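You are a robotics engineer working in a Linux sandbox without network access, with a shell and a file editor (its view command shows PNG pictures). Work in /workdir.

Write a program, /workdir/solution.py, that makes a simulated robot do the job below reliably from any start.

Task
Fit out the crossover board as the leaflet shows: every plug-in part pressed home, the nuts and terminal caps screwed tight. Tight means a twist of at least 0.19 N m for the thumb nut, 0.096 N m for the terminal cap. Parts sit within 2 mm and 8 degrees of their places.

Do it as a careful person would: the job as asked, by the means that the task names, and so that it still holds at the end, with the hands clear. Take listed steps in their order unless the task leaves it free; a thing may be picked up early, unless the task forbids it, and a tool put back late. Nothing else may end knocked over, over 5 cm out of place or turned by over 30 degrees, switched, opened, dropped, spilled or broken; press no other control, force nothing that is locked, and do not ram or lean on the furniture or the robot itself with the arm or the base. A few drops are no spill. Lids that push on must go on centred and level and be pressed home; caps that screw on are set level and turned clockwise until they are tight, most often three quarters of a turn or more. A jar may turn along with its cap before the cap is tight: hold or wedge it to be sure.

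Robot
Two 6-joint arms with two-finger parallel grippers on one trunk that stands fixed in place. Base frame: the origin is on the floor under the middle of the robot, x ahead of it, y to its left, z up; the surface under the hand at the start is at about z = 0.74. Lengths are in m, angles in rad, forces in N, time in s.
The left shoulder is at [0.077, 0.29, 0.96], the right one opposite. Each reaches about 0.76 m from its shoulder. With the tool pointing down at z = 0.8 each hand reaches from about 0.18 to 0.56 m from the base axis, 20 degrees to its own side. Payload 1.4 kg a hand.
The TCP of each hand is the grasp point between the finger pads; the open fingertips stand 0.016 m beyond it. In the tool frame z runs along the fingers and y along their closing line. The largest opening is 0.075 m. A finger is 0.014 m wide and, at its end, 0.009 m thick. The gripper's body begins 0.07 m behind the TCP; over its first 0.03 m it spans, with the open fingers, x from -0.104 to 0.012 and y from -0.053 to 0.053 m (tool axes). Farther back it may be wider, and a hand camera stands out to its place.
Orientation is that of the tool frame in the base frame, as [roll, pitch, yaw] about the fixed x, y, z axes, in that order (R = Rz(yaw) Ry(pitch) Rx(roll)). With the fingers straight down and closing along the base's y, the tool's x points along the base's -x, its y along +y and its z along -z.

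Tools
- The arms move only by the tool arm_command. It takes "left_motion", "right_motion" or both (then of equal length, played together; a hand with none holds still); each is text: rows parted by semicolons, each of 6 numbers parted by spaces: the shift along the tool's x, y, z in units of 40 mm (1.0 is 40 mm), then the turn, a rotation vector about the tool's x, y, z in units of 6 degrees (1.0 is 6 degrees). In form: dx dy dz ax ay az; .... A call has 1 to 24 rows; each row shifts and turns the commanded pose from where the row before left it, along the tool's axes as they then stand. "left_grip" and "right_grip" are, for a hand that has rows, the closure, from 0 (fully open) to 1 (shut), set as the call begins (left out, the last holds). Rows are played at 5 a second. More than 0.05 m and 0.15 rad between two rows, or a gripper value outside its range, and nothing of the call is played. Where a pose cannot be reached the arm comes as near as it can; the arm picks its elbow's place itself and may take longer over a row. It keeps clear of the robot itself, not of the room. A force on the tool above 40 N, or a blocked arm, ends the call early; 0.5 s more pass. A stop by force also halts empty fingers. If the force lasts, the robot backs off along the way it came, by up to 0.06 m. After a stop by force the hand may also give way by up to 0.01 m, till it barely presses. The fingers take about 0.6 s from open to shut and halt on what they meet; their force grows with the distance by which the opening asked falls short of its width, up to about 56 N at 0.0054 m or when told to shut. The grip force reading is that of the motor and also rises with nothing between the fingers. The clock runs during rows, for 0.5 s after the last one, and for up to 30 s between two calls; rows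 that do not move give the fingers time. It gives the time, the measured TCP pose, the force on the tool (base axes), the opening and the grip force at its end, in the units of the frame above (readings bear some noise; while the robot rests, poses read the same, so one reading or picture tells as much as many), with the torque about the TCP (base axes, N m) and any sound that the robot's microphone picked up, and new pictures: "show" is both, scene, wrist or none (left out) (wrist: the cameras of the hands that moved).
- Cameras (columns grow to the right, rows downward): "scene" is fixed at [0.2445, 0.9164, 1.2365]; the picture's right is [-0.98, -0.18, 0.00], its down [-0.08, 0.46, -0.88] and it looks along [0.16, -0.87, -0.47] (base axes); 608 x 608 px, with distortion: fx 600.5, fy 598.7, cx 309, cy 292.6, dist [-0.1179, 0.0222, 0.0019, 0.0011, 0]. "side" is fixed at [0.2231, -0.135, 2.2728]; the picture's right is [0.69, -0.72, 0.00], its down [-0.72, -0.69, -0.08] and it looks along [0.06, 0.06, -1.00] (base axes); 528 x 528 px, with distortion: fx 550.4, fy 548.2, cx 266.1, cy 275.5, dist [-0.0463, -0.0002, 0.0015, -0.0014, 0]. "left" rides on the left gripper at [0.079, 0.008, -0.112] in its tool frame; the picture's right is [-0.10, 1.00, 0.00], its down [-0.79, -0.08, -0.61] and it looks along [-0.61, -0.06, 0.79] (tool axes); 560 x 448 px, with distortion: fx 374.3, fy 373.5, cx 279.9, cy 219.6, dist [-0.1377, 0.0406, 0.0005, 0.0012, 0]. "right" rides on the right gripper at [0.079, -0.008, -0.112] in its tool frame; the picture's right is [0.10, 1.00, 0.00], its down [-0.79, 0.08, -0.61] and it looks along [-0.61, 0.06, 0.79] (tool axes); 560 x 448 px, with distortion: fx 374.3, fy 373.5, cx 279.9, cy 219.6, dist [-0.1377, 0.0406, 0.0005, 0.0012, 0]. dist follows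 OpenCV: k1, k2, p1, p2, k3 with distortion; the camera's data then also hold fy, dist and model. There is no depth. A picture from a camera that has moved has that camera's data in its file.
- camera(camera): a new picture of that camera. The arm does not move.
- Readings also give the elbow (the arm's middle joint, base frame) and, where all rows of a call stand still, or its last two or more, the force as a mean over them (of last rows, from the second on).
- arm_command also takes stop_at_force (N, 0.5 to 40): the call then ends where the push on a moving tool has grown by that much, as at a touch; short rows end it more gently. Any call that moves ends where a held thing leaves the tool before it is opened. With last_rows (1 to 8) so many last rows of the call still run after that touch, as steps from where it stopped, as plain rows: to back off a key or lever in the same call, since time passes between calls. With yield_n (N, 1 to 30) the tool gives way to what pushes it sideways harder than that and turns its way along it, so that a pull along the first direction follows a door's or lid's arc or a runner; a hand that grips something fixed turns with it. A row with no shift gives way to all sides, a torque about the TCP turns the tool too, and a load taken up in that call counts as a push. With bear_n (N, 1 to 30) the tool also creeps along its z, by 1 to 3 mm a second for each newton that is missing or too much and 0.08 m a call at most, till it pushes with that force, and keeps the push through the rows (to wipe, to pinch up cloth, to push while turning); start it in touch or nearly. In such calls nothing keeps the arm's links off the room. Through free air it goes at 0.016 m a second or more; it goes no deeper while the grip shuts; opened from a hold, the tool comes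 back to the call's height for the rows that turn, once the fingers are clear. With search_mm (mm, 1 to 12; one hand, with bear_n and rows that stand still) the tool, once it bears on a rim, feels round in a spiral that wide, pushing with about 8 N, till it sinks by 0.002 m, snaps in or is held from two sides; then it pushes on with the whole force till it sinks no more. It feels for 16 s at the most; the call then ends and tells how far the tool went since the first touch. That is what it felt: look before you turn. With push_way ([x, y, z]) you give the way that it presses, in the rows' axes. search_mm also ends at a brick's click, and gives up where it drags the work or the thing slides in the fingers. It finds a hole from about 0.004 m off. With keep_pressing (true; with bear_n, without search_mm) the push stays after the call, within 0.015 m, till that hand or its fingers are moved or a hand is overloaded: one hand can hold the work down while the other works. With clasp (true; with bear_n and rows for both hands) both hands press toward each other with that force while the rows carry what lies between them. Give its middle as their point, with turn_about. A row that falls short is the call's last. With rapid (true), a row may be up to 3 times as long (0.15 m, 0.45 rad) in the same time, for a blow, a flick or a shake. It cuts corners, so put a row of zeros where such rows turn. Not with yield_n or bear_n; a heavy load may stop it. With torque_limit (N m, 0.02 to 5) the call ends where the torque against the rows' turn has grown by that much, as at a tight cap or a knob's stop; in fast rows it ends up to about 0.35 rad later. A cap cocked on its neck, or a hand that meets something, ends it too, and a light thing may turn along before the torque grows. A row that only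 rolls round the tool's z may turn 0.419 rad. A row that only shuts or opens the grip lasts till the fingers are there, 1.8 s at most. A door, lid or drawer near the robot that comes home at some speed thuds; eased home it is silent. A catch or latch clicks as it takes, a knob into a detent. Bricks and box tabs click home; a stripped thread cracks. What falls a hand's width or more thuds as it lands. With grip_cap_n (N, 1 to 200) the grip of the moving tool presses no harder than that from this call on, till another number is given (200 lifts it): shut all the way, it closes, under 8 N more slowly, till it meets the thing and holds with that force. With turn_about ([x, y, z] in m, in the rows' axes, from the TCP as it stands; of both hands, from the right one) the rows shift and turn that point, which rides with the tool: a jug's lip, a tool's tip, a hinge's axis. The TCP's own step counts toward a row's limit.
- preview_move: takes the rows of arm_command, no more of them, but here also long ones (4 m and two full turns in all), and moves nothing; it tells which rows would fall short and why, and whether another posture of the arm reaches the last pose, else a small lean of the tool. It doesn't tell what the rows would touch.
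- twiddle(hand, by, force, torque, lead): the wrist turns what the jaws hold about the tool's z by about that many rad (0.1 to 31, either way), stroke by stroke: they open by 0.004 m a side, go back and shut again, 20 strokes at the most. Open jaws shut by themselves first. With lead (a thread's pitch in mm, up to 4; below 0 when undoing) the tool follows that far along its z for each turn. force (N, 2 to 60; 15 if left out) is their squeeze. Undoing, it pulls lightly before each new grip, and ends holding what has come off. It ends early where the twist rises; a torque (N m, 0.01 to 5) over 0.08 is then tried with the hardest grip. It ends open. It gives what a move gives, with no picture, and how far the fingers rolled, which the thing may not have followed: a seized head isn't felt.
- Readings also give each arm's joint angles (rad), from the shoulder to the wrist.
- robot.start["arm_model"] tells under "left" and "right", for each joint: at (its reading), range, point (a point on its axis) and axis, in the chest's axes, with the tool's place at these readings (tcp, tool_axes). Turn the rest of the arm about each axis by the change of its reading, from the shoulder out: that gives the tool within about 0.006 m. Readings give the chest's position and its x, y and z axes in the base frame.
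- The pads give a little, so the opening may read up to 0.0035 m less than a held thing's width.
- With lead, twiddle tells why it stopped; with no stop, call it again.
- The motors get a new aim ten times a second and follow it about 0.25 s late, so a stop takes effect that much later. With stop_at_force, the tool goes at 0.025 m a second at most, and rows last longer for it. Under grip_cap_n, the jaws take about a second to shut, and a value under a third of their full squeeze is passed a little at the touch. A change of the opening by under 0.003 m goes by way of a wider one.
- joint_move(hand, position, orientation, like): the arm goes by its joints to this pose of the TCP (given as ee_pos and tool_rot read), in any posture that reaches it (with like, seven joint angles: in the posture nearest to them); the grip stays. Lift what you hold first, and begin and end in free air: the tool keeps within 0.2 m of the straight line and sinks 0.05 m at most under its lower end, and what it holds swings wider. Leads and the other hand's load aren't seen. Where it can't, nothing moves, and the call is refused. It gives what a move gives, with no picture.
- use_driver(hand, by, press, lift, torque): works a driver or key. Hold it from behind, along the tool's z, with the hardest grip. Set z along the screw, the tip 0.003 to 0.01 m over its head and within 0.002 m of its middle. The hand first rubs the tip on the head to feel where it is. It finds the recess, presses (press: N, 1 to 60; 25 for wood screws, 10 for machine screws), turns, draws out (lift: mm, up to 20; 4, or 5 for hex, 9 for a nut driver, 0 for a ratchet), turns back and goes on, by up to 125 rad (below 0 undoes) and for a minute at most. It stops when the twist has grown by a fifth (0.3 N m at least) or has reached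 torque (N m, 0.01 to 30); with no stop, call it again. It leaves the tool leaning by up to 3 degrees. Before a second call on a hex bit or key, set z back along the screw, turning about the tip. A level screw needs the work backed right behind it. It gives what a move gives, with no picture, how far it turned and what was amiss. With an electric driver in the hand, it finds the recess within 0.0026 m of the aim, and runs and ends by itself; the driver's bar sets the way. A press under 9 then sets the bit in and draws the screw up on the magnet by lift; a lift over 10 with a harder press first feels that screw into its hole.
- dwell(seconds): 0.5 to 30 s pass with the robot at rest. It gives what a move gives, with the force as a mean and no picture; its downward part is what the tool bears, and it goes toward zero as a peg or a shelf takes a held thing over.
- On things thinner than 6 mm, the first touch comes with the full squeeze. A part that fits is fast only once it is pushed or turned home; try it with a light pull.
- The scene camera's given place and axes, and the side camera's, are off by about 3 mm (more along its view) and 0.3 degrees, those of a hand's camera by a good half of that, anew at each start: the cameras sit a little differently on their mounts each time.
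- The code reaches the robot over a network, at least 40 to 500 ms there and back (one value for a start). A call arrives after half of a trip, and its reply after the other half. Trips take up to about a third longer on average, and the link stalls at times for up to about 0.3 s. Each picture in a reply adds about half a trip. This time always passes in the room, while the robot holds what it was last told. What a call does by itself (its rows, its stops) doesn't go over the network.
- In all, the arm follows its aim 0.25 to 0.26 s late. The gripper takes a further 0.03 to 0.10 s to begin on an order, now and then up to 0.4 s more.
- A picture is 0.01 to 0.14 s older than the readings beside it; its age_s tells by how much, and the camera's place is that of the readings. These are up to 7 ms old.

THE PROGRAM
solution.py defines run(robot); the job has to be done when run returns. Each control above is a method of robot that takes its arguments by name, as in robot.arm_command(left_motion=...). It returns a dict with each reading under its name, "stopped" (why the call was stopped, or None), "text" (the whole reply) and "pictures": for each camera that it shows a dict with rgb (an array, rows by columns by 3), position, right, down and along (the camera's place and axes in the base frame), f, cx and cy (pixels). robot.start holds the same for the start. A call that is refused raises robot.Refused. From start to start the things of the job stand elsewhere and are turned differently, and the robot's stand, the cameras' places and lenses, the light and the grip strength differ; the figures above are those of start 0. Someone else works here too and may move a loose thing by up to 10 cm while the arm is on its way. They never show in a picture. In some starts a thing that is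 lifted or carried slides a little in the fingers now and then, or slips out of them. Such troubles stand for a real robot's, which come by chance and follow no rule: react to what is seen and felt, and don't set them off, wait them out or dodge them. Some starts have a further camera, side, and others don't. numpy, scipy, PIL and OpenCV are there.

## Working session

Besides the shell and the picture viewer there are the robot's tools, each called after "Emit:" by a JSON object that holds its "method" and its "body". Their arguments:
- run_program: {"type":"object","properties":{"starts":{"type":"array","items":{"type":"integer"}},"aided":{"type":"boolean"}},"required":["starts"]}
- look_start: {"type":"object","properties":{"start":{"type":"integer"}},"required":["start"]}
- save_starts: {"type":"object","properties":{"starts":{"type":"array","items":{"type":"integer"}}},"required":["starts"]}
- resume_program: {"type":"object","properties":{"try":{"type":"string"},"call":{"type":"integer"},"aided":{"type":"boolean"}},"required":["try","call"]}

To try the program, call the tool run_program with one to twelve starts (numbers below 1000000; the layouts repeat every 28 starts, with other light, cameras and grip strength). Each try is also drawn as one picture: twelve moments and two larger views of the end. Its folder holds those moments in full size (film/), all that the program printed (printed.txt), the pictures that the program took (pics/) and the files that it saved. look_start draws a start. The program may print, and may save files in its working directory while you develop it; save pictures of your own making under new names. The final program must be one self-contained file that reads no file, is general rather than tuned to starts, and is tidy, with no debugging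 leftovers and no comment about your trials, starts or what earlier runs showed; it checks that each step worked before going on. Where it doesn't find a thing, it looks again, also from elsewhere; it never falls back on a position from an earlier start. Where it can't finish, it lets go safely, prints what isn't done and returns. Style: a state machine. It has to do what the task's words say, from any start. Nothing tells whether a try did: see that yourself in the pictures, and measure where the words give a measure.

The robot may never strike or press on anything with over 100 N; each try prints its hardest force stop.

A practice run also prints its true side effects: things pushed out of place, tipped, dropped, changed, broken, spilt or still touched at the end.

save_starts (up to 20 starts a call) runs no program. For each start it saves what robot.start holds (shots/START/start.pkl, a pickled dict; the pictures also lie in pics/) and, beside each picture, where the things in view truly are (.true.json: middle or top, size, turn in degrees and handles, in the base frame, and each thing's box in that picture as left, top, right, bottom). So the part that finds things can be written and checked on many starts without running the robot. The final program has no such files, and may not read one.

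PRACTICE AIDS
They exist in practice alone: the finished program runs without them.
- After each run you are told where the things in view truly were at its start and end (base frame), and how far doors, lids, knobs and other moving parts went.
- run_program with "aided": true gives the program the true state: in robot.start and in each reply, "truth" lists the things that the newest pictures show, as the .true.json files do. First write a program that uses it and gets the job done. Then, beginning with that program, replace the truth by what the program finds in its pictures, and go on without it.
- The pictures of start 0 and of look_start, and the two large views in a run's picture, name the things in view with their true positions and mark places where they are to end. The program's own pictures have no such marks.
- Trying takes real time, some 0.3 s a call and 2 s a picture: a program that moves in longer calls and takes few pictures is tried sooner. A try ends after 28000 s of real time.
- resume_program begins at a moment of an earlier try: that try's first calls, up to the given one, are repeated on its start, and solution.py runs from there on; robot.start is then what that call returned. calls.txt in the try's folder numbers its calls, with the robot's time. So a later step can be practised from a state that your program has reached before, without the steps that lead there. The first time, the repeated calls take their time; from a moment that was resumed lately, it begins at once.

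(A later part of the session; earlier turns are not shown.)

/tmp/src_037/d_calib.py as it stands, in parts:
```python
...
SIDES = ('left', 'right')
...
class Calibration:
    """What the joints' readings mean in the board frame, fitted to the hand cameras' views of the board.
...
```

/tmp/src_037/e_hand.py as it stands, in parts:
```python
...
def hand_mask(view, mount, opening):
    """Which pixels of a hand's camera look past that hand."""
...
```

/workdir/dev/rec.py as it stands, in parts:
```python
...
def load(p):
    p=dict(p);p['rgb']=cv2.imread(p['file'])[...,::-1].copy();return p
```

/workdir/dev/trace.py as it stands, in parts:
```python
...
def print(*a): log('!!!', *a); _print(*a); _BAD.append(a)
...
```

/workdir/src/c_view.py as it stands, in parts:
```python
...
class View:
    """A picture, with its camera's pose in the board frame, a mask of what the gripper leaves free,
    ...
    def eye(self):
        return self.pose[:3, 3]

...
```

```bash
cd /workdir && cat src/k_see.py
```

```text
from j_grasp import *
from contextlib import suppress
from itertools import product


# ------------------------------------------------------------------- looking

BENCH = np.array([[TABLE_FRONT + 4, -560], [335, 595]])
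LOOKALIKES = {CEMENT: LOAD, NUT: BOX, RED_CAP: FILM, SMALL_COIL: POWER}
LOOKALIKES |= {twin: kind for kind, twin in LOOKALIKES.items()}
PLAINEST_FIRST = [[kind for kind in KINDS if kind.colour in HUES], [LARGE_COIL, MEDIUM_COIL], [BLACK_CAP, CEMENT], [LOAD]]


class Looker(Planner):
    """Finds the board, the leaflet and the parts, and measures them."""

    def __init__(self, robot):
        super().__init__(robot)
        self.leaflet = self.last_seen = None
        self.spares, self.mistaken = [], []

    def find_leaflet(self, views, margin):
        """Take the leaflet for an obstacle, which reaches margin mm beyond what the views suggest."""
        picture = self.robot.start['pictures']['scene']
        low, high = np.array([(50, -340), (380, 340)])
        if self.leaflet is not None:
            low, high = np.maximum(low, self.leaflet[:2, 3] - 130), np.minimum(high, self.leaflet[:2, 3] + 130)
            points = apply(self.leaflet, leaflet_probes()[0][:, 0])
            views = sorted(views, key=lambda view: -view.sees(view.project(points)).sum())[:8]
        self.leaflet = search_leaflet([View(picture, self.calibration.arms['base'] @ camera_pose(picture))] + views, low, high)
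        sheet = Solid(self.leaflet @ shift([8, 0, 140]), [13 + margin / 4, 216 + margin, 165])
        prop = Solid(self.leaflet @ shift([57, 0, 140]), [62 + margin / 4, 165 + 1.6 * margin, 165])
        foot = Solid(self.leaflet @ turn(1, -LEAFLET_SLANT) @ shift([95, 0, 0]), [95, 212 + margin, 3])
        self.backdrop = [BACK_OF_BENCH, sheet, prop, foot]

    def seat_cameras(self):
        for arm in self.arms:
            view = self.view(arm, self.robot.start['pictures'][arm.side])
            seat, support, information = fit_seat(view, arm.side, arm.opening)
            if support > 0.4:
                self.calibration.seats[arm.side] = (seat, np.linalg.cholesky(information).T)
        self.calibration.fit()

    def lock_on(self, arm):
        """Search a view from high above for the board, and take it as the arm's first sighting."""
        calibration, views = self.calibration, []
        for _ in range(6):
            for joints in self.viewpoints(arm, np.zeros(3), (300, 350), (55, 85), views, (8, 16)):
                views.append(self.view(arm, self.picture(arm.side, self.go_alone(arm, joints))))
                view, fits = views[-1], []
                area = min(3 * calibration.doubt(arm.side, arm.joints), 130)
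                for view.pose in search_board(view, area, np.array([-5, -2.5, 0, 2.5, 5]) * DEG)[:4]:
                    fits.append(track_board(view, FITTINGS, 8) or (None, None, 0))
                view.pose, information, good = max(fits, key=lambda fit: fit[2])[:3]
                if good >= 40:
                    calibration.add(arm.side, arm.joints, arm.sense, view.pose, information)
                    calibration.fit(4)
                    return view
                view.pose = arm.pose @ arm.mount
        raise Trouble('the board is not to be found')

    def calibrate(self, arm, count):
        """Look at the board in the postures about which the least is known, until the arm has count sightings of it."""
        views = []
        for _ in range(2 * count):
            if len(self.calibration.sightings[arm.side]) >= count:
                break
            target = np.array([0, self.random.uniform(-70, 70), 0])
            choices = [joints for joints in self.viewpoints(arm, target, (190, 260), (50, 88), count=40) if joints[2] > BENT]
            if choices:
                doubts = np.array([self.calibration.doubt(arm.side, joints) for joints in choices])
                with suppress(NoWay):
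                    views.append(self.look_from(arm, choices[np.argmin(np.abs(doubts - 4))]))
        return views

    def find_board(self):
        self.seat_cameras()
        self.find_leaflet([], 80)
        views = []
        for arm in self.arms:
            views.append(self.lock_on(arm))
            self.find_leaflet(views, 60)
            views += self.calibrate(arm, 6)
        return views

    def nearer_arm(self, point):
        return min(self.arms, key=lambda arm: norm(arm.foot[:3, 3] - point))

    def survey(self, area, views):
        """Add to the views until each spot of an area of the table has been seen from two sides."""
        spots = np.stack(np.meshgrid(*map(np.arange, area[0] + 5, area[1], (25, 25)), TABLE + 8), -1).reshape(-1, 3)
        spots = spots[gaps(np.c_[spots, np.zeros(len(spots))][:, None], self.backdrop) > 10]
        lens = {arm: self.view(arm, self.robot.start['pictures'][arm.side]) for arm in self.arms}

        def shows(view):
            return view.sees(view.project(spots)) & (norm(spots - view.eye) < 430) & (unit(view.eye - spots)[:, 2] > 0.68)

        wanted = np.maximum(2 - sum((shows(view) for view in views), np.zeros(len(spots))), 0)
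        for _ in range(26):
            if np.sum(wanted ** 2) <= 0.015 * len(spots):
                break
            side = spots[np.argmax(wanted * (2000 + spots[:, 1])), 1]
            targets = self.random.choice(spots, 3, p=unit(wanted * np.exp((spots[:, 1] - side).clip(None, 0) / 120)) ** 2)
            options = []
            for target in targets:
                arm = self.nearer_arm(target)
                for joints in self.viewpoints(arm, target, (250, 340), (55, 88), aims=(0, 14), count=8):
                    lens[arm].pose = self.calibration.camera(arm.side, joints)
                    fresh = min([norm(view.eye - lens[arm].eye) for view in views] + [80]) / 80
                    options.append((fresh * shows(lens[arm]) @ wanted ** 2, arm, joints))
            gain, arm, joints = max(options, key=lambda option: option[0], default=(0, None, None))
            if gain:
                with suppress(NoWay):
                    views.append(self.look_from(arm, joints))
                    wanted = np.maximum(wanted - shows(views[-1]), 0)
            else:
                wanted[norm(spots[:, None] - targets).min(1) < 40] = 0
        return views

    def take_stock(self, area, views):
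        """Replace what is known of the loose parts in an area of the table by what the views show."""
        x, y = np.meshgrid(*map(np.arange, area[0], area[1], (3.0, 3.0)), indexing='ij')
        grid = np.stack([x, y, np.where((np.abs(x) < 95) & (np.abs(y) < 150), 8, -6)], -1)
        dots = np.concatenate([grid, 0 * grid[..., :1]], -1)[..., None, :]
        known = self.loose() + self.spares
        inside = [part for part in known if np.all((part.pose[:2, 3] > area[0] + 10) & (part.pose[:2, 3] < area[1] - 10))]
        self.parts, self.spares = [part for part in self.parts if part not in known], []
        total, weights = colour_maps(views, grid, self.backdrop[1:] + self.things())
        total *= ((gaps(dots, self.backdrop[1:]) > 12) & (x > TABLE_FRONT + 8))[..., None]
        for group, count in product(PLAINEST_FIRST, (2, 5)):
            total *= gaps(dots, self.things())[..., None] > 4
            kinds = [kind for kind in group if self.missing(kind)]
            spots = [(kind, *spot) for kind in kinds
                     for spot in colour_spots(kind, total, weights, grid, self.missing(kind) + (3 if kind.colour in HUES else 5))]
            spots += [(part.kind, part.pose[:3, 3], 0.5) for part in inside if part.kind in kinds
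                      and not any(kind is part.kind and norm((spot - part.pose[:3, 3])[:2]) < 6 for kind, spot, _ in spots)]
            found = [self.sight(*spot, views, count) for spot in spots]
            found += [part for part in known if part.kind in kinds and part not in inside + self.spares]
            for part in sorted(filter(None, found), key=lambda part: -part.score):
                if not self.is_taken(part):
                    (self.parts if self.missing(part.kind) else self.spares).append(part)

    def loose(self):
        return [part for part in self.parts if not part.place and part.in_hand is None]

    def missing(self, kind):
        return max(sum(place.kind is kind for place in PLACES) - sum(part.kind is kind for part in self.parts), 0)

    def is_taken(self, part):
        """Whether something else is known to be where the part seems to lie, or it has twice been looked for there in vain."""
        middle, lying = part.pose[:3, 3], [each for each in self.parts if each.in_hand is None]
        core = place_balls(part.pose, part_balls(part.kind) * [0.55, 0.55, 0.55, 0])
        return (gaps(core, [each.solids[0] for each in lying if not each.rough]) < -1
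                or any(norm(each.pose[:2, 3] - middle[:2]) < max(16, each.kind.half[0]) for each in lying)
                or sum(kind is part.kind and norm(spot - middle) < 12 for kind, spot in self.mistaken) > 1)

    def sight(self, kind, spot, clarity, views, count):
        """The part near the spot, if it is there, as the best two of the count nearest views show it."""
        ring, solids = spot + norm(kind.half) * np.array([EX, EY, -EX, -EY]), BOARD + RAILS + self.things()
        merits = [view.sees(view.project(ring)).mean() ** 2 * view.scale(spot) * unit(view.eye - spot)[2] ** 2 for view in views]
        fits = []
        for view in [views[k] for k in np.argsort(merits)[::-1][:count] if merits[k] > 0.2]:
            pose, support = self.fit_resting(kind, [view], spot, 13 if kind is LOAD else max(9, 0.8 * kind.half[0]), solids, 2)
            fits.append((support, likeness(kind, pose, [view], solids), pose, view))
        if not fits:
            return None
        fits = sorted(fits, key=lambda fit: -fit[0] - fit[1])[:2]
        support, colour = np.mean([fit[:2] for fit in fits], 0)
        part = Part(kind, max(fits, key=lambda fit: fit[0])[2], support + colour + clarity, support < 0.64)
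        self.orient(part, [fit[3] for fit in fits], solids)
        return part if support > 0.3 and colour > (0.05 if kind is LOAD else 0.15) and support + colour > 0.62 else None

    @staticmethod
    def fit_resting(kind, views, spot, reach, solids, count):
        """The best fit to the views of a part that rests on the table, the board or a rail, and its support."""
        x, y = spot[:2]
        edge = gaps(np.array([[x, y, -1, 0]]), BOARD + RAILS)
        levels = [TABLE] * bool(edge > -0.5 or max(abs(x) - 90, abs(y) - 145) > 0) + [0] * bool(edge < reach)
        poses = np.concatenate([resting_poses(kind, x, y, level) for level in levels])
        moves = square_grid(reach, 1.5, (-1.5, 1.5) if len(views) > 1 else (0,))
        scores = outline_scores(kind, views, poses, moves, solids)
        if not kind.pitch:
            scores *= 0.85 + 0.15 * poses[:, 2, 2:3]
        fits = [fit_part(kind, views, pose, spread_along(inv(pose), [5, 5, 2], [1, 1, 8]), solids, (4, 3, 2))[:2]
                for pose in best_few(poses, moves, scores, count)]
        return max(fits, key=lambda fit: fit[1])

    @staticmethod
    def fit_leaning(kind, views, spot, solids):
        """The best fit to the views of a part in any attitude, and its support."""
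        poses, moves = leaning_poses(kind, spot), square_grid(10, 2, np.arange(-8, 15, 2))
        fits = [fit_part(kind, views, pose, spread_along(np.eye(4), [4] * 3, [10] * 3), solids, (6, 4, 3, 2))[:2]
                for pose in best_few(poses, moves, outline_scores(kind, views, poses, moves, solids, 1.0), 10)]
        corners = np.c_[body_edges(kind)[0][:, -1], np.zeros(len(body_edges(kind)[0]))]
        sunk = [-gaps(place_balls(pose, corners), [TABLE_TOP] + BOARD + RAILS) for pose, _ in fits]
        return max(((pose, support - 0.04 * max(depth - 2, 0)) for (pose, support), depth in zip(fits, sunk)), key=lambda fit: fit[1])

    @staticmethod
    def orient(part, views, solids):
        """Turn the part's pose so that it has its top where the views show it; a coil is the same either way up."""
        kind, poses = part.kind, part.pose @ turnings(part.kind)
        evidence = poses[:, 2, 2] if kind in COILS else top_evidence(kind, views, poses, solids)
        part.pose = poses[np.argmax(evidence + 1.5 * bool(kind.torque) * (poses[:, 2, 2] > 0.9))]
        part.oriented = kind in COILS or (kind is not CAN and lead_of_best(evidence, poses) > 4)
        if kind.torque:
            part.pose = fit_part(kind, views, part.pose, spread_along(np.eye(4), [1.5] * 3, [0.5] * 3), solids)[0]

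    def measure(self, part, views, leaning):
        """Fit a loose part, or one that looks like it, to close views; tell whether they bear it out."""
        spot, fits = part.pose[:3, 3], []
        solids = BOARD + RAILS + [solid for solid in self.things(part) if solid.distance(spot) > 2]
        twins = {place.kind for place in PLACES if place.kind is LOOKALIKES.get(part.kind) and not (part.sure or self.filled(place))}
        for kind in [part.kind, *twins]:
            pose, support = self.fit_resting(kind, views, spot, 12, solids, 5)
            if leaning:
                other, better = self.fit_leaning(kind, views, spot, solids)
                pose, support = (other, better) if better > support + 0.04 else (pose, support)
            fits.append((support, kind, pose))
        support, kind, pose = max(fits, key=lambda fit: fit[0] + 0.03 * (fit[1] is part.kind))
        colour = likeness(kind, pose, views, solids)
        dull = kind is LOAD or (kind.colour not in HUES and support > 0.68)
        if support < 0.42 or colour < (0.0 if kind in (CEMENT, LOAD) and support > 0.6 else 0.11 if dull else 0.25):
            return False
        part.kind, part.pose, part.score, part.rough = kind, pose, support + colour + 1, support < 0.68 and not leaning
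        part.sure = support > 0.68
        self.orient(part, views, solids)
        return True

    def filled(self, place):
        return next((part for part in self.parts if part.place is place), None)

    def look_closely(self, point, count, views=()):
        """The views, and count more of a point from other sides."""
        arm, views = self.nearer_arm(point), list(views)
        for _ in range(count):
            views += [self.look_from(arm, joints) for joints in self.viewpoints(arm, point, apart_from=views)]
        return views

    def is_seated(self, part, views):
        """Whether the views bear out that a part is where it was put."""
        kind, solids = part.kind, BOARD + self.things(part)
        pose, support, _ = fit_part(kind, views, part.pose, spread_along(np.eye(4), [1, 1, 3], [1, 1, 2]), solids)
        off = (pose - part.pose)[:3, 3]
        coloured = kind.colour not in HUES or likeness(kind, pose, views, solids) > 0.15
        return support > 0.45 and norm(off[:2]) < 2 and abs(off[2]) < 2.5 and coloured

    def confirm(self, part, views):
        """Whether a part is where it was put, as the views or else fresh ones show."""
        return self.is_seated(part, views) or self.is_seated(part, self.look_closely(part.pose[:3, 3], 3))

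    def inspect(self, part):
        """Look at a loose part from close by, and tell whether it is there."""
        views, there = [], False
        for count in (2, 1):
            views = self.look_closely(part.pose[:3, 3], count, views)
            there = bool(views) and self.measure(part, views, count == 1)
            propped = gaps(place_balls(part.pose, part_balls(part.kind)), BOARD + RAILS + self.things(part)) < 3
            if there and not (part.rough or propped):
                break
        for other in self.parts:
            if there and other.rough and norm(other.pose[:3, 3] - part.pose[:3, 3]) < 70:
                self.measure(other, views, True)
        return there
```

```bash
cd /workdir && sed -n 135,276p src/c_view.py; grep -n "rgb" src/f_fit.py src/n_main.py src/m_fit.py src/d_calib.py
```

```text
PRINT_LINES, BRASS_RINGS = board_marks()


def match_marks(view, solids, radius):
    """Offsets of the board's marks from where the view's pose puts them."""
    offsets = np.arange(-radius - 2.5, radius + 2.6, 0.5)
    found = []
    for marks, channel, least in ((PRINT_LINES, 2, 0.07), (BRASS_RINGS, 0, 0.1)):
        uv = view.project(marks)
        across = normals(uv)
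        seen = view.sees(uv + radius * across) & view.sees(uv - radius * across)
        if marks is BRASS_RINGS:
            seen &= (radius < 3) & (norm(uv[:, 0] - uv[:, -1]) > 5)[:, None]
        keep = seen.sum(1) >= 4
        marks, uv, across, seen = marks[keep], uv[keep], across[keep], seen[keep]
        for solid in solids:
            seen &= ~solid.hides(view.eye, marks + [0, 0, 0.6], 0.5)
        keep = seen.sum(1) >= 4
        marks, uv, across, seen = marks[keep], uv[keep], across[keep], seen[keep]
        if not len(marks):
            continue
        p = profiles(view.light[..., channel], uv, across, seen, offsets)
        ridge = p[:, 4:-4] - 0.5 * (p[:, :-8] + p[:, 8:])
        ridge *= (p[:, 4:-4] > p[:, :-8]) & (p[:, 4:-4] > p[:, 8:])
        offset, height = peaks(ridge, offsets[4:-4], 1 / (1 + (offsets[4:-4] / radius) ** 2))
        middle = np.round((seen * np.arange(6)).sum(1) / seen.sum(1)).astype(int)
        rows = np.arange(len(marks))
        target = (uv[rows, middle] * across[rows, middle]).sum(-1) + offset
        found.append((marks[rows, middle], across[rows, middle], target, height > least))
    if not found:
        return None
    return [np.concatenate(column) for column in zip(*found)]


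def track_board(view, solids, spread):
    """Refine the view's pose on the board's marks, from within spread mm.

    Returns the pose, its information matrix (for a twist in the camera's frame), and how many marks fit of how many; or None."""
    first = view.pose
    pivot = shift([0, 0, 150])
    prior = np.diag(1 / np.array([spread] * 3 + [spread / 200] * 3) ** 2)
    steps = np.vstack([np.zeros(6), np.diag([0.1] * 3 + [0.001] * 3)])
    state, result = np.zeros(6), None
    radii = [r for r in (12, 8, 5) if r <= 2.5 * spread + 2] + [3, 2]
    for radius in radii:
        matches = match_marks(view, solids, radius)
        if matches is None or matches[3].sum() < 10:
            result = None
            break
        points, across, target = (column[matches[3]] for column in matches[:3])
        for width in np.geomspace(radius / 2, max(radius / 8, 0.4), 4):
            poses = first @ pivot @ twist(state + steps) @ inv(pivot)
            error = (view.pixels(apply(inv(poses), points)) * across).sum(-1) - target
            J = (error[1:] - error[0]).T / steps[1:].diagonal()
            weight = 1 / (1 + (error[0] / width) ** 2) ** 2 / 0.4 ** 2
            information = J.T @ (J * weight[:, None])
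            state = state - np.linalg.solve(information + prior, J.T @ (weight * error[0]) + prior @ state)
        view.pose = first @ pivot @ twist(state) @ inv(pivot)
        good = np.sum(np.abs(error[0]) < 0.7)
        result = (view.pose, information, good, len(matches[3])) if good >= max(10, 0.45 * len(matches[3])) else None
    view.pose = first
    return result


def board_sketch(step):
    """A top view of the board and its rails: how brown they are, and their dark and white details."""
    x, y = np.meshgrid(np.arange(-125, 125, step), np.arange(-180, 280, step), indexing='ij')
    grid = np.stack([x, y, np.full(x.shape, -5.0)], -1)
    brown = np.any([solid.distance(grid) < 0 for solid in BOARD + RAILS], 0).astype(np.float32)
    detail = -np.any([solid.distance(grid + [0, 0, 9]) < 0.5 for solid in FITTINGS], 0).astype(np.float32)
    cells = np.round((PRINT_LINES.reshape(-1, 3)[:, :2] - grid[0, 0, :2]) / step).astype(int)
    detail[cells[:, 0], cells[:, 1]] += 0.4
    return np.dstack([brown, detail]), grid[0, 0, :2]


def search_board(view, area, tilts=(0.0,), yaws=np.arange(-12, 13, 3) * DEG):
    """Guesses, best first, at the camera's true pose, with the board's middle within area of where it is expected."""
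    step = 3.0
    sketch, corner = board_sketch(step)
    x, y = np.meshgrid(np.arange(corner[0] - area, 125 + area, step), np.arange(corner[1] - area, 280 + area, step),
                       indexing='ij')
    grid = np.stack([x, y, 0 * x], -1)
    sketch = cv2.GaussianBlur(sketch, (0, 0), 1.0)
    light = np.log(view.rgb.astype(np.float32) + 15)
    pivot = tuple(-corner[::-1] / step)
    guesses = []
    for tilt in tilts:
        pose = view.pose @ turn(0, tilt)
        uv = view.pixels(apply(inv(pose), grid))
        seen = view.sees(uv).astype(np.float32)
        top = sample(light, uv)
        brown = np.clip(top[..., 0] - top[..., 2] - 0.1, 0, 0.4) / 0.4
        brown = cv2.GaussianBlur((brown - 0.4) * seen, (0, 0), 1.0)
        grey = top.mean(-1)
        surround = cv2.GaussianBlur(grey * seen, (0, 0), 4) / (cv2.GaussianBlur(seen, (0, 0), 4) + 1e-3)
        detail = cv2.GaussianBlur(np.clip(grey - surround, -0.5, 0.5) * seen, (0, 0), 0.7)
        for yaw in yaws:
            turned = cv2.warpAffine(sketch, cv2.getRotationMatrix2D(pivot, yaw / DEG, 1), sketch.shape[1::-1])
            score = cv2.matchTemplate(np.dstack([brown, detail]), (turned - np.float32([0.5, 0])) * np.float32([1, 25]),
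                                      cv2.TM_CCORR)
            i, j = np.unravel_index(np.argmax(score), score.shape)
            board = shift([i * step - area, j * step - area, 0]) @ turn(2, yaw)
            guesses.append((score[i, j], inv(board) @ pose))
    return [pose for _, pose in sorted(guesses, key=lambda guess: -guess[0])]


# ------------------------------------------------------- finding the leaflet
# Leaflet frame: origin in the middle of its lower edge, y along that edge, z up the sheet, x into it.

LEAFLET_SLANT = 29.5 * DEG
LEAFLET_PANELS = [(140, 225, 55, 30, 2), (3, 212, 43, 23, 1), (-135, 212, 43, 23, 1),
                  (139, 127, 46, 25, 1), (0, 127, 46, 25, 1), (-160, 128, 45, 26, 1),
                  (153, 42, 52, 28, 1), (-2, 45, 56, 31, 2), (-142, 43, 54, 34, 2)]


def leaflet_probes():
    """Pairs of points on a picture of the leaflet and on the white paper beside it, with their weights."""
    pairs, weights = [], []
    for y, z, half_y, half_z, weight in LEAFLET_PANELS:
        for a, b in ((1, 0), (-1, 0), (0.5, 1), (-0.5, -1), (0.5, -1)):
            edge, out = np.array([0, y + a * half_y, z + b * half_z]), np.array([0, int(a), b])
            if abs(edge[1]) < 195:
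                pairs.append([edge - 14 * out, edge + 9 * out])
                weights.append(weight)
    return np.array(pairs), np.array(weights)


def search_leaflet(views, low, high):
    """The pose of the leaflet, which stands on the table between the corners low and high."""
    pairs, weights = leaflet_probes()
    blurred = [cv2.GaussianBlur(view.light[..., 2], (0, 0), 4 * view.scale(np.array([250, 0, 100]))) for view in views]
    low, high = np.array([*low, -28 * DEG]), np.array([*high, 28 * DEG])
    for step in np.outer([12, 4], [1, 1, 0.33 * DEG]):
        places = np.stack(np.meshgrid(*map(np.arange, low, high, step)), -1).reshape(-1, 3)
        poses = shift(places * [1, 1, 0] + TABLE * EZ) @ turn(2, places[:, 2]) @ turn(1, LEAFLET_SLANT)
        points, scores = apply(poses, pairs.reshape(-1, 3)).astype(np.float32), 0
        for view, image in zip(views, blurred):
            uv = view.project(points).reshape(len(poses), -1, 2, 2)
            values = sample(image, uv)
            scores += (np.clip(values[..., 1] - values[..., 0], -0.3, 0.25) - 0.04) * view.sees(uv).all(-1) @ weights
        low, high = (places[np.argmax(scores)] + sign * 1.4 * step for sign in (-1, 1))
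    return poses[np.argmax(scores)]
src/f_fit.py:182:    patch = cv2.resize(cv2.getRectSubPix(view.rgb, (span, span), tuple(middle)), (size, size), interpolation=cv2.INTER_AREA)
```

```bash
cd /workdir && cat > dev/t141.py <<'E'
import glob,cv2,numpy as np,os,re
rows=[]
for d in sorted(glob.glob('runs/03[2-8]_start*'))+sorted(glob.glob('shots/*')):
    for cam in('left','right'):
        fs=sorted(glob.glob(d+f'/pics/*_{cam}.png'))[:6]
        if not fs: continue
        med=[];fr=[];tb=[]
        for f in fs:
            im=cv2.imread(f)[::5,::5,::-1].reshape(-1,3).astype(np.float32)
            ok=(im.max(1)>80)&(im.max(1)<252)
            pl=ok&(np.ptp(im,axis=1)<0.2*im.max(1))
            fr.append(pl.mean());med.append(np.median(im[ok],0));tb.append(np.median(im[pl],0))
        m=np.median(med,0);t=np.median(tb,0)
        rows.append((np.ptp(t)/t.max(),d[-12:],cam,m.round(),t.round(),np.round(np.mean(fr),2)))
rows.sort(key=lambda r:-r[0])
for r in rows[:14]: print(round(r[0],3),*r[1:])
print(len(rows),np.percentile([r[0] for r in rows],[10,50,90]))
print(sorted((r[-1],r[1],r[2]) for r in rows)[:8])
E
python dev/t141.py
```

```text
0.149 s/033_start5 left [126. 132. 126.] [137. 157. 161.] 0.38
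0.118 s/033_start6 left [125. 122. 114.] [146. 157. 166.] 0.38
0.112 shots/18 left [141. 140. 123.] [142. 143. 127.] 0.57
0.111 037_start116 right [120. 102.  80.] [140. 152. 158.] 0.32
0.109 036_start116 right [124. 118. 108.] [140. 150. 156.] 0.35
0.108 /035_start26 left [118. 112. 104.] [136. 148. 153.] 0.35
0.102 038_start137 left [120. 106.  89.] [141. 151. 157.] 0.27
0.099 s/033_start3 left [150. 115.  86.] [176. 166. 159.] 0.27
0.095 s/033_start2 left [146. 126. 106.] [168. 177. 185.] 0.46
0.089 s/032_start4 right [138. 132. 106.] [158. 174. 172.] 0.41
0.089 shots/20 right [146. 134. 119.] [157. 151. 143.] 0.38
0.089 /035_start19 left [121. 112. 106.] [136. 141. 149.] 0.34
0.085 s/033_start9 right [127. 122. 106.] [146. 153. 159.] 0.34
0.084 036_start120 right [129. 106.  84.] [154. 162. 168.] 0.31
202 [nan nan nan]
[(np.float64(0.02), '038_start134', 'right'), (np.float64(0.14), '037_start124', 'right'), (np.float64(0.23), '/035_start23', 'left'), (np.float64(0.25), '/035_start25', 'left'), (np.float64(0.25), '/035_start25', 'right'), (np.float64(0.25), '038_start135', 'left'), (np.float64(0.25), '038_start135', 'right'), (np.float64(0.27), '/032_start15', 'right')]
numpy/_core/fromnumeric.py:3860: RuntimeWarning: Mean of empty slice.
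  return _methods._mean(a, axis=axis, dtype=dtype,
numpy/_core/_methods.py:136: RuntimeWarning: invalid value encountered in divide
  ret = um.true_divide(
```

```bash
cd /workdir && cat > dev/t142.py <<'E'
import glob,cv2,numpy as np,os,re,sys
rows=[]
for d in ['038_start134','037_start124','035_start23','033_start5']:
    ims=[]
    for cam in('left','right'):
        fs=sorted(glob.glob(f'runs/{d}/pics/*_{cam}.png'),key=lambda p:int(os.path.basename(p).split('_')[0]))
        ims+=[cv2.resize(cv2.imread(f),(320,256)) for f in (fs[0],fs[9])]
    rows.append(np.hstack(ims))
cv2.imwrite('dev/t.png',np.vstack(rows))
E
python dev/t142.py; ls runs/038_start134/pics | head -5
```

```text
000_left.json
000_left.png
000_right.json
000_right.png
000_scene.json
```

View /workdir/dev/t.png

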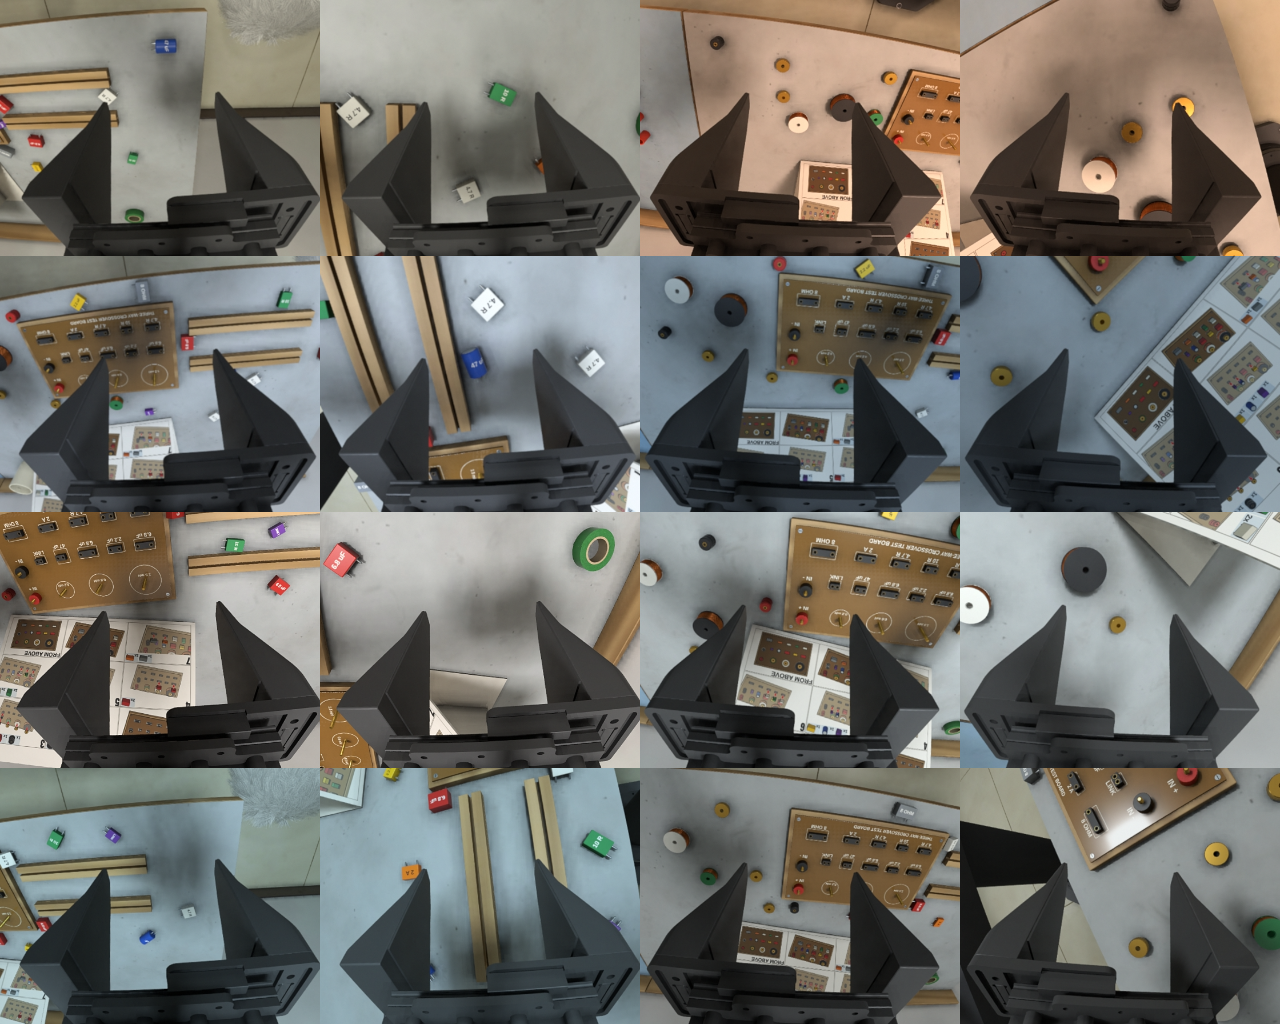

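```bash
cd /workdir && cat > dev/t143.py <<'E'
import sys;sys.path[:0]=['src','dev']
import glob,cv2,numpy as np,os,re,pickle
from h_rig import *
from rec import *
import json
rows=[]
def cast(im,free):
    px=im[cv2.erode(1-free,np.ones((21,21)))>0].astype(float)
    m=px.mean(0);return m
masks={}
p=pickle.load(open('shots/0/start.pkl','rb'))
cal=Calibration()
for side in SIDES:
    v=View(p['pictures'][side],np.eye(4));masks[side]=hand_mask(v,cal.arms[side]['mount'],75)
for d in sorted(glob.glob('runs/03[0-8]_start*')):
    for cam in('left','right'):
        fs=sorted(glob.glob(d+f'/pics/*_{cam}.png'),key=lambda p:int(os.path.basename(p).split('_')[0]))[:16]
        if len(fs)<12: continue
        ims=[cv2.imread(f)[...,::-1] for f in fs]
        gs=np.array([cast(im,masks[cam]) for im in ims]);g=gs[0]/gs[0].mean()
        tb=[]
        for im in ims[7:]:
            px=im[::5,::5][masks[cam][::5,::5]>0]/g
            pl=(px.max(1)>70)&(px.max(1)<240)&(np.ptp(px,axis=1)<0.15*px.max(1))
            tb.append(np.median(px[pl],0)*g)
        t=np.nanmedian(tb,0)
        gn=gs/gs.mean(1,keepdims=True)
        rows.append((np.ptp(t)/t.max(),d[5:],cam,gs[0].round(),t.round(),(t/t.mean()/g).round(3),gn.std(0).round(3),np.nanstd(np.array(tb)/np.mean(tb,1,keepdims=True),0).round(3)))
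rows.sort(key=lambda r:-r[0])
for r in rows[:12]: print(round(r[0],3),*r[1:])
R=np.array([r[5] for r in rows]);print(len(R),R.mean(0),R.std(0),R.min(0),R.max(0))
T=np.array([r[4].mean() for r in rows]);print(np.percentile(T,[0,5,50,95,100]))
E
python dev/t143.py 2>&1 | tail -20
```

```text
0.29 038_start134 right [67. 53. 43.] [176. 146. 125.] [0.957 1.004 1.063] [0.02  0.003 0.019] [0.02  0.005 0.024]
0.207 037_start124 right [42. 48. 53.] [119. 137. 150.] [0.991 1.004 1.003] [0.02  0.002 0.022] [0.006 0.002 0.007]
0.177 033_start5 left [46. 54. 56.] [144. 168. 175.] [1.007 1.    0.995] [0.007 0.002 0.008] [0.006 0.005 0.009]
0.163 031_start4 right [51. 57. 59.] [144. 164. 172.] [0.981 1.001 1.016] [0.017 0.003 0.017] [0.01  0.006 0.016]
0.145 031_start6 left [47. 51. 55.] [142. 156. 166.] [0.994 1.002 1.003] [0.009 0.002 0.01 ] [0.014 0.006 0.02 ]
0.133 033_start6 left [47. 51. 55.] [137. 152. 158.] [0.995 1.014 0.991] [0.014 0.003 0.016] [0.014 0.008 0.02 ]
0.133 037_start116 right [50. 54. 57.] [137. 151. 158.] [0.984 1.006 1.009] [0.019 0.001 0.019] [0.006 0.004 0.009]
0.132 038_start137 left [49. 52. 54.] [145. 158. 167.] [0.981 1.001 1.016] [0.014 0.003 0.016] [0.014 0.008 0.021]
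0.131 032_start4 right [51. 57. 59.] [152. 169. 175.] [1.002 0.998 1.   ] [0.019 0.003 0.021] [0.014 0.007 0.021]
0.128 033_start3 left [59. 53. 49.] [187. 176. 163.] [0.975 1.016 1.013] [0.012 0.002 0.011] [0.016 0.008 0.023]
0.113 035_start20 right [54. 50. 46.] [159. 153. 141.] [0.973 1.019 1.011] [0.014 0.003 0.012] [0.019 0.007 0.026]
0.112 033_start8 left [66. 62. 60.] [188. 180. 167.] [1.002 1.021 0.977] [0.014 0.002 0.014] [0.014 0.008 0.021]
134 [0.98558955 1.00583582 1.0091791 ] [0.01076493 0.00569393 0.01444591] [0.957 0.992 0.97 ] [1.018 1.023 1.063]
[121.66666667 133.95       160.5        186.58333333 208.        ]
```

```bash
cd /workdir && sed -n 165,276p src/f_fit.py; cat dev/stockset.py dev/stockeval.py
```

```text
    face = norm(grid[..., :2]) < 10
    face[face] = view.in_sight(apply(pose, grid[face]))
    blue = sample(view.light[..., 2] - view.light[..., 0], view.project(apply(pose, grid))) * face
    if face.sum() > 1500 and np.median(blue[face]) < 0.2:
        return None
    around = cv2.morphologyEx(blue, cv2.MORPH_CLOSE, cv2.getStructuringElement(cv2.MORPH_ELLIPSE, (25, 25)))
    grey = cv2.GaussianBlur((around - blue) / np.maximum(around, 0.25) * face, (0, 0), 0.6 / step)
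    tips = np.outer(np.linspace(0.55, 0.9, 4) * PIN_LENGTH / eye[2], eye[:2])
    moves = square_grid(1.5, step)[:, None, None, :2]
    rows = CAN.pitch / 2 * rolls[:, None, :2, 1]
    first, second = (sample(grey, 56 + (tips + moves + side * rows) / step).mean(-1) for side in (1, -1))
    return (np.sqrt(first * second) - 0.02 * norm(moves[..., 0, :]) ** 2).max(0)


def edge_maps(view, middle, zoom, size):
    """How strong an edge of each of eight directions is near each pixel of a scaled square of the picture."""
    span = int(size / zoom) + 1
    patch = cv2.resize(cv2.getRectSubPix(view.rgb, (span, span), tuple(middle)), (size, size), interpolation=cv2.INTER_AREA)
    light = cv2.GaussianBlur(np.log(patch.astype(np.float32) + 25), (0, 0), 0.8)
    gx, gy = (cv2.Sobel(light, cv2.CV_32F, *order, scale=0.25) for order in ((1, 0), (0, 1)))
    strength = [norm(gx * np.float32(np.cos(a)) + gy * np.float32(np.sin(a))) for a in np.arange(8) * np.pi / 8]
    maps = [np.maximum(strength[k] - 1.5 * strength[k - 4] - 0.012, 0) for k in range(8)]
    return np.array([cv2.GaussianBlur(cv2.dilate(m / (m + 0.05), np.ones((3, 3))), (0, 0), 1.0) for m in maps]), size / span


def outline_scores(kind, views, poses, moves, solids, grain=1.6):
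    """How well the part's outline meets edges in the views, for each of the poses shifted by each of the moves.

    The pictures are looked at with grain pixels to the mm at most."""
    centre = poses[:, :3, 3].mean(0)
    total, weights = np.zeros((len(poses), len(moves))), np.full(len(poses), 1e-6)
    for view in views:
        strokes, facing = part_outline(kind, apply(inv(poses), view.eye[None])[:, 0])
        points = apply(poses, strokes[:, :, [1, 4]].reshape(len(poses), -1, 3)).reshape(len(poses), -1, 2, 3)
        uv, middle, scale = view.project(points), view.project(centre), view.scale(centre)
        along = uv[:, :, 1] - uv[:, :, 0]
        weight = (facing[:, :, [1, 4]] & view.sees(uv)) * np.minimum(norm(along) / scale, 6)[..., None]
        for solid in solids:
            if solid.distance(centre) < 50:
                weight[weight > 0] *= ~solid.hides(view.eye, points[weight > 0], -2.5)
        if not weight.any() or middle[0] < -200:
            continue
        direction = np.round(np.arctan2(along[..., 0], -along[..., 1]) / (np.pi / 8)).astype(int) % 8
        steps, zoom = view.project(centre + moves) - middle, min(grain / scale, 1)
        size = 2 * int(zoom * (1.3 * scale * (norm(kind.half) + 10) + np.abs(steps).max())) + 1
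        maps, zoom = edge_maps(view, middle, zoom, size)
        cells, steps = np.round(zoom * (uv - middle)).astype(int) + size // 2, np.round(zoom * steps).astype(int) @ [1, size]
        index = ((direction[..., None] * size + cells[..., 1]) * size + cells[..., 0]).reshape(len(poses), -1)
        weight = weight.reshape(len(poses), -1).astype(np.float32)
        steps, back = np.unique(steps, return_inverse=True)
        for k in range(len(poses)):
            used = weight[k] > 0
            total[k] += (maps.take(index[k, used] + steps[:, None], mode='clip') @ weight[k, used])[back]
        weights += weight.sum(1)
    return total / (weights + 0.15 * np.median(weights))[:, None]


def leaning_poses(kind, centre):
    """Turns in all directions, as far as the body's outline tells them apart."""
    steps = np.arange(-110 * (kind is CAN), 110)
    axes = turn(2, steps * np.pi * (3 - np.sqrt(5))) @ turn(1, np.arccos((steps + 0.5) / 110))
    rolls = turn(2, np.zeros(1) if kind.round else np.arange(0, 180, 13.9) * DEG)
    return shift(centre) @ (axes[:, None] @ rolls).reshape(-1, 4, 4)


def resting_poses(kind, x, y, level):
    """The ways in which a part can rest on a level surface, as far as its body's outline tells them apart."""
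    sides = [turn(1, np.pi / 2)] + [turn(0, np.pi / 2)] * (not kind.round) + [turn(1, -np.pi / 2), turn(1, np.pi)] * (kind is CAN)
    poses = []
    for side in sides + [np.eye(4)]:
        yaws = np.zeros(1) if kind.round and abs(side[2, 2]) > 0.9 else np.arange(0, 180, 7.5) * DEG
        poses += list(shift([x, y, level + np.abs(side[2, :3]) @ kind.half]) @ turn(2, yaws) @ side)
    return np.array(poses)


def spread_along(axes, shifts, turns):
    """A spread in mm and degrees along the columns of axes, which are given in the thing's frame."""
    return np.kron(np.eye(2), axes[:3, :3].T) * np.concatenate([shifts, np.multiply(turns, DEG)])[:, None]


def best_few(poses, moves, scores, count):
    chosen = np.argsort(-scores.max(1))[:count]
    return shift(moves[scores[chosen].argmax(1)]) @ poses[chosen]


def square_grid(reach, step, heights=(0,)):
    line = np.arange(-round(reach / step), round(reach / step) + 1) * step
    return np.stack(np.meshgrid(line, line, heights), -1).reshape(-1, 3).astype(float)


def turnings(kind):
    """The turns that leave the outline of a part's body much the same."""
    if not kind.round:
        return turn(0, np.arange(0, 360, 90 if kind.size[1] == kind.size[2] else 180) * DEG)
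    if kind.pitch:
        return np.concatenate([turn(0, flip) @ turn(2, np.arange(0, 180, 4) * DEG) for flip in (0, np.pi)])
    return np.array([np.eye(4)] + [shift([0, 0, z]) @ turn(0, np.pi) for z in {0, kind.hub}])


def top_evidence(kind, views, poses, solids=()):
    """For each pose, how well the views bear out the pins of a plug-in part, or the shape of a nut or cap."""
    if kind.pitch:
        return pin_evidence(kind, views, poses, solids)
    fits = [fit_part(kind, views, pose, spread_along(np.eye(4), [1.5] * 3, [1] * 3), solids) for pose in poses]
    counts = [sum(np.sum(outline_in_sight(kind, view, fit[0], solids)[1].sum(1) >= 3) for view in views) for fit in fits]
    return np.maximum([fit[1] - 0.53 for fit in fits], 0) * counts


def lead_of_best(evidence, poses):
    """By how much the best of the poses is ahead of those that have their tops elsewhere, or of no evidence at all."""
    rivals = poses[:, :3, 2] @ poses[np.argmax(evidence), :3, 2] < 0.5
    return min(evidence.max() - evidence[rivals].max(), 2.5 * evidence.max())
"""Pickle the state at the first take_stock of runs: python dev/stockset.py RUN..."""
import sys,pickle,os
sys.path[:0]=['/workdir/dev','/workdir/src']
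import replay as RP
for run in sys.argv[1:]:
    f=f'/tmp/state_{run[:3]}_{run.split("start")[1]}_stock.pkl'
    if os.path.exists(f): continue
    def prepare(S,R):
        def new(m,area,views):
            for v in views: v.__dict__.pop('light',None)
            d={k:v for k,v in m.__dict__.items() if k not in('robot','reply')};d['args']=(area,views)
            pickle.dump(d,open(f,'wb'));raise RP.Done()
        S.Looker.take_stock=new
    RP.replay(run,prepare=prepare);print(run,os.path.exists(f),end='; ',flush=True)
"""Run take_stock on the pickled first surveys and compare with the layouts' truth."""
import sys;sys.path[:0]=['/workdir/dev','/workdir/src']
import state,glob,time
from hold import *
L=pickle.load(open('/workdir/dev/layouts.pkl','rb'))
def sets():
    out=[]
    for f in sorted(glob.glob('/tmp/state_*_stock.pkl')):
        _,r,s,_=f.split('_');out.append(f'{r}_start{s}')
    return out
def truth(run):
    bx,by,leaf,T=L[int(run.split('start')[1])%28]
    return [(NAMED[t['name']],1000*np.array(t['centre'])-[bx,by,756]) for t in T]
def get(run):
    import replay;old=replay.Replay;replay.Replay=lambda r:None
    m=state.load(run,'stock');replay.Replay=old;return m
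if __name__=='__main__':
    S=sets();k,n=(int(sys.argv[1]),2) if len(sys.argv)>1 else (0,1)
    for run in S[k::n]:
        m=get(run);t0=time.process_time();m.take_stock(*m.args);T=truth(run);out=[]
        for kind,c in T:
            P=[p for p in m.parts if norm((p.pose[:3,3]-c)[:2])<15]
            if not P: out.append(f'MISS {kind.name} {c[:2].round()}')
            elif P[0].kind is not kind: out.append(f'{kind.name} as {P[0].kind.name}')
        for p in m.parts:
            if 'cap' not in p.kind.name.split() and not any(norm((p.pose[:3,3]-c)[:2])<15 for _,c in T): out.append(f'FALSE {p.kind.name} {p.pose[:2,3].round()} {p.score:.2f}')
        med=[round(p.score,2) for p in m.parts if p.kind is MEDIUM_COIL];sp=max([p.score for p in m.spares if p.kind is MEDIUM_COIL],default=0)
        print(run,len(m.parts),f'cpu {time.process_time()-t0:.0f} medium',*med,f'spare {sp:.2f}',out,flush=True)
```

```bash
cd /workdir && export OMP_NUM_THREADS=1 OPENBLAS_NUM_THREADS=1; rm -rf /tmp/src_038; cp -r src /tmp/src_038; cat dev/state.py; cat dev/t138.py; cat dev/replay.py | head -70; ls /tmp/state_*_stock.pkl | wc -l; ls /tmp/state_*m*.pkl | wc -l; df -h /tmp | tail -1; sed -n 155,166p src/f_fit.py
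```

```text
"""Replay a run and pickle the rig's state (at calls, or on entering methods) so it can be loaded under the current sources."""
import sys,pickle,io,copy,numpy as np
sys.path[:0]=['/workdir/dev','/workdir/src']
def save(run,uptos,methods=()):
    import replay as RP
    def prepare(S,R):
        def hook(cls,name,always):
            old=getattr(cls,name)
            def new(self,*a,**k):
                if always or R.n in uptos: dump(self,R.n,name*always,a if always else ())
                return old(self,*a,**k)
            setattr(cls,name,new)
        hook(S.Rig,'call',False);hook(S.Mover,'picture',False)
        for name in methods: hook(S.Fitter,name,True)
    def dump(m,n,name,a):
        d={k:v for k,v in m.__dict__.items() if k not in('robot','reply')};d['args']=a
        pickle.dump(d,open(f'/tmp/state_{run.split("_")[0]}_{run.split("start")[1]}_{n}{name}.pkl','wb'));print('saved',n,name,flush=True)
    RP.replay(run,max(uptos),prepare=prepare)
def load(run,n):
    import n_main as N, replay as RP,os
    class U(pickle.Unpickler):
        def find_class(s,mod,name): return getattr(N,name) if mod=='sol' else super().find_class(mod,name)
    f=f'/tmp/state_{run.split("_")[0]}_{run.split("start")[1]}_{n}.pkl'
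    d=U(open(f if os.path.exists(f) else f'/tmp/state_{run[:3]}_{n}.pkl','rb')).load()
    m=N.Fitter.__new__(N.Fitter);m.__dict__.update(d);m.robot=RP.Replay(run) if os.path.exists(f'/workdir/runs/{run}/pics') else None
    def fix(x):
        if isinstance(x,N.Place): return next(q for q in N.PLACES if (q.x,q.y,q.z)==(x.x,x.y,x.z))
        if isinstance(x,N.Kind): return next(k for k in N.KINDS if k.name==x.name)
        if isinstance(x,N.Part): x.kind=fix(x.kind);x.place=fix(x.place)
        return x
    for p in m.parts+m.spares: fix(p)
    c=m.calibration
    if 'foot' not in c.arms['left']:
        old=N.inv(c.arms['base']);c.state=np.zeros(64);c.state[:2]=(old[:2,3]-c.USUAL[:2])/70;c.arms=c.unpack(c.state);c.fit(8)
    m.args=[fix(a) for a in d.get('args',())]
    return m
if __name__=='__main__': save(sys.argv[1],[int(a) for a in sys.argv[2:] if a.isdigit()],[a for a in sys.argv[2:] if not a.isdigit()])
import sys;sys.path[:0]=['/workdir/dev','/workdir/src']
import state,glob,replay,cv2,re
from n_main import *
replay.Replay=lambda r:None
out=[]
for f in sorted(glob.glob('/tmp/state_03[67]_*stock.pkl')):
    _,r,s,n=f[:-4].split('_');m=state.load(f'{r}_start{s}',n);views=m.args[1]
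    for place in PLACES[:2]:
        spot=place.pose[:3,3];V=[v for v in views if v.sees(v.project(spot+25*np.array([EX,EY,-EX,-EY]))).all() and norm(v.eye-spot)<270 and unit(v.eye-spot)[2]>0.8]
        for vs in (V[:2],V[-2:],V[:1]):
            if vs:
                solids=BOARD+RAILS+[x for x in m.things() if x.distance(spot)>2]
                pose,sup=m.fit_resting(place.kind,vs,spot,12,solids,5);out.append((round(sup,2),round(likeness(place.kind,pose,vs,solids),2),len(vs),place.kind.name[:3]))
print(len(out),[(float(a),float(b),c,d) for a,b,c,d in sorted(o for o in out if o[2]>1)[::-1][:8]])
import sys,os,importlib.util,tempfile
sys.path.insert(0,'/workdir/dev')
from rec import calls,load
import numpy as np
class Done(BaseException): pass
class Replay:
    class Refused(Exception): pass
    def __init__(s,run,upto=None):
        s.C=calls(run);s.n=0;s.upto=upto or len(s.C)-1;s.start=s.full(0)
    def full(s,n):
        r=dict(s.C[n][2]);r['pictures']={k:load(p) for k,p in r['pictures'].items()};return r
    def __getattr__(s,name):
        def call(**a):
            if s.n>=s.upto: raise Done()
            s.n+=1
            if s.C[s.n][0]!=name: print('DIVERGED at',s.n,s.C[s.n][0],name);raise Done()
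            if isinstance(s.C[s.n][2],str): raise s.Refused(s.C[s.n][2])
            return s.full(s.n)
        return call
def module(path):
    spec=importlib.util.spec_from_file_location('sol',path);S=importlib.util.module_from_spec(spec);sys.modules['sol']=S;spec.loader.exec_module(S);return S
def replay(run,upto=None,path=None,prepare=None):
    """Returns the module, the rig, and the views (call number, side, view)."""
    d=f'/workdir/runs/{run}';S=module(path or d+'/solution.py');R=Replay(run,upto);rigs=[];views=[]
    init,view=S.Rig.__init__,S.Rig.view
    def init2(self,*a): rigs.append(self);init(self,*a)
    def view2(self,arm,p): v=view(self,arm,p);v.file=p['file'];views.append((R.n,arm.side,v));return v
    S.Rig.__init__,S.Rig.view=init2,view2
    if prepare: prepare(S,R)
    here=os.getcwd();os.makedirs('/tmp/replay',exist_ok=True);os.chdir('/tmp/replay')
    try: S.run(R)
    except Done: pass
    os.chdir(here);return S,rigs[0],views
46
444
/dev/vda        252G   12G   71G  14% /
        weight = seen.mean(1) * np.clip(norm(uv[:, 0] - uv[:, -1]) / 6, 0, 1)
        total += (weight * np.clip(ridge / 0.04 - 1, -1, 2)).reshape(-1, 2).sum(1)
    return total


def roll_evidence(view, pose, rolls):
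    """For each roll of the can, how well a view from below shows the grey tips of its pins before its blue bottom;
    None if the view shows the lid instead."""
    step, eye = 0.25, apply(inv(pose), view.eye) + CAN.half[2] * EZ
    grid = square_grid(14, step, -CAN.half[2]).reshape(113, 113, 3)
    face = norm(grid[..., :2]) < 10
    face[face] = view.in_sight(apply(pose, grid[face]))
```

```bash
cd /workdir && export OMP_NUM_THREADS=1 OPENBLAS_NUM_THREADS=1; python dev/stockset.py 038_start134 037_start124 038_start137 038_start135 037_start116 2>&1 | tail -2; (python dev/stockeval.py 0 > /tmp/before0.txt 2>&1 &  python dev/stockeval.py 1 > /tmp/before1.txt 2>&1; wait); cat /tmp/before0.txt /tmp/before1.txt | sort | grep -v "\[\]" | cut -c1-250
```

```text
038_start134 True; 038_start137 True; 038_start135 True; 037_start116 True; 028_start5 18 cpu 7 medium 2.33 spare 1.28 ['cement resistor as load plug', 'load plug as cement resistor']
028_start6 17 cpu 7 medium 2.3 spare 1.43 ['MISS small coil [ 306. -270.]']
031_start6 17 cpu 7 medium 2.18 spare 1.33 ['MISS small coil [ 306. -270.]']
036_start112 18 cpu 7 medium 2.46 spare 1.30 ['MISS load plug [-46. 172.]', 'FALSE load plug [226.  57.] 1.28']
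036_start119 18 cpu 7 medium 2.29 spare 1.77 ['MISS load plug [ -2. 491.]', 'FALSE load plug [322. 247.] 1.31']
036_start122 16 cpu 8 medium 2.11 spare 0.00 ['box capacitor as thumb nut', 'MISS cement resistor [ 10. 165.]', 'MISS thumb nut [ -27. -194.]']
037_start122 18 cpu 7 medium 2.4 spare 1.40 ['cement resistor as load plug', 'load plug as cement resistor']
037_start130 18 cpu 7 medium 1.22 spare 1.05 ['medium coil as cement resistor', 'MISS cement resistor [131. 395.]', 'FALSE medium coil [124. 380.] 1.22']
038_start134 14 cpu 7 medium 1.32 spare 1.16 ['MISS large coil [   1. -273.]', 'MISS medium coil [  54. -364.]', 'MISS small coil [  19. -196.]', 'MISS tweeter fuse [234. 358.]', 'load plug as black terminal cap', 'MISS thumb nut [ -78. -196.]', 'MIS
038_start135 18 cpu 7 medium 2.32 spare 1.04 ['MISS cement resistor [-101.  171.]', 'FALSE cement resistor [-127.   64.] 1.24']
```

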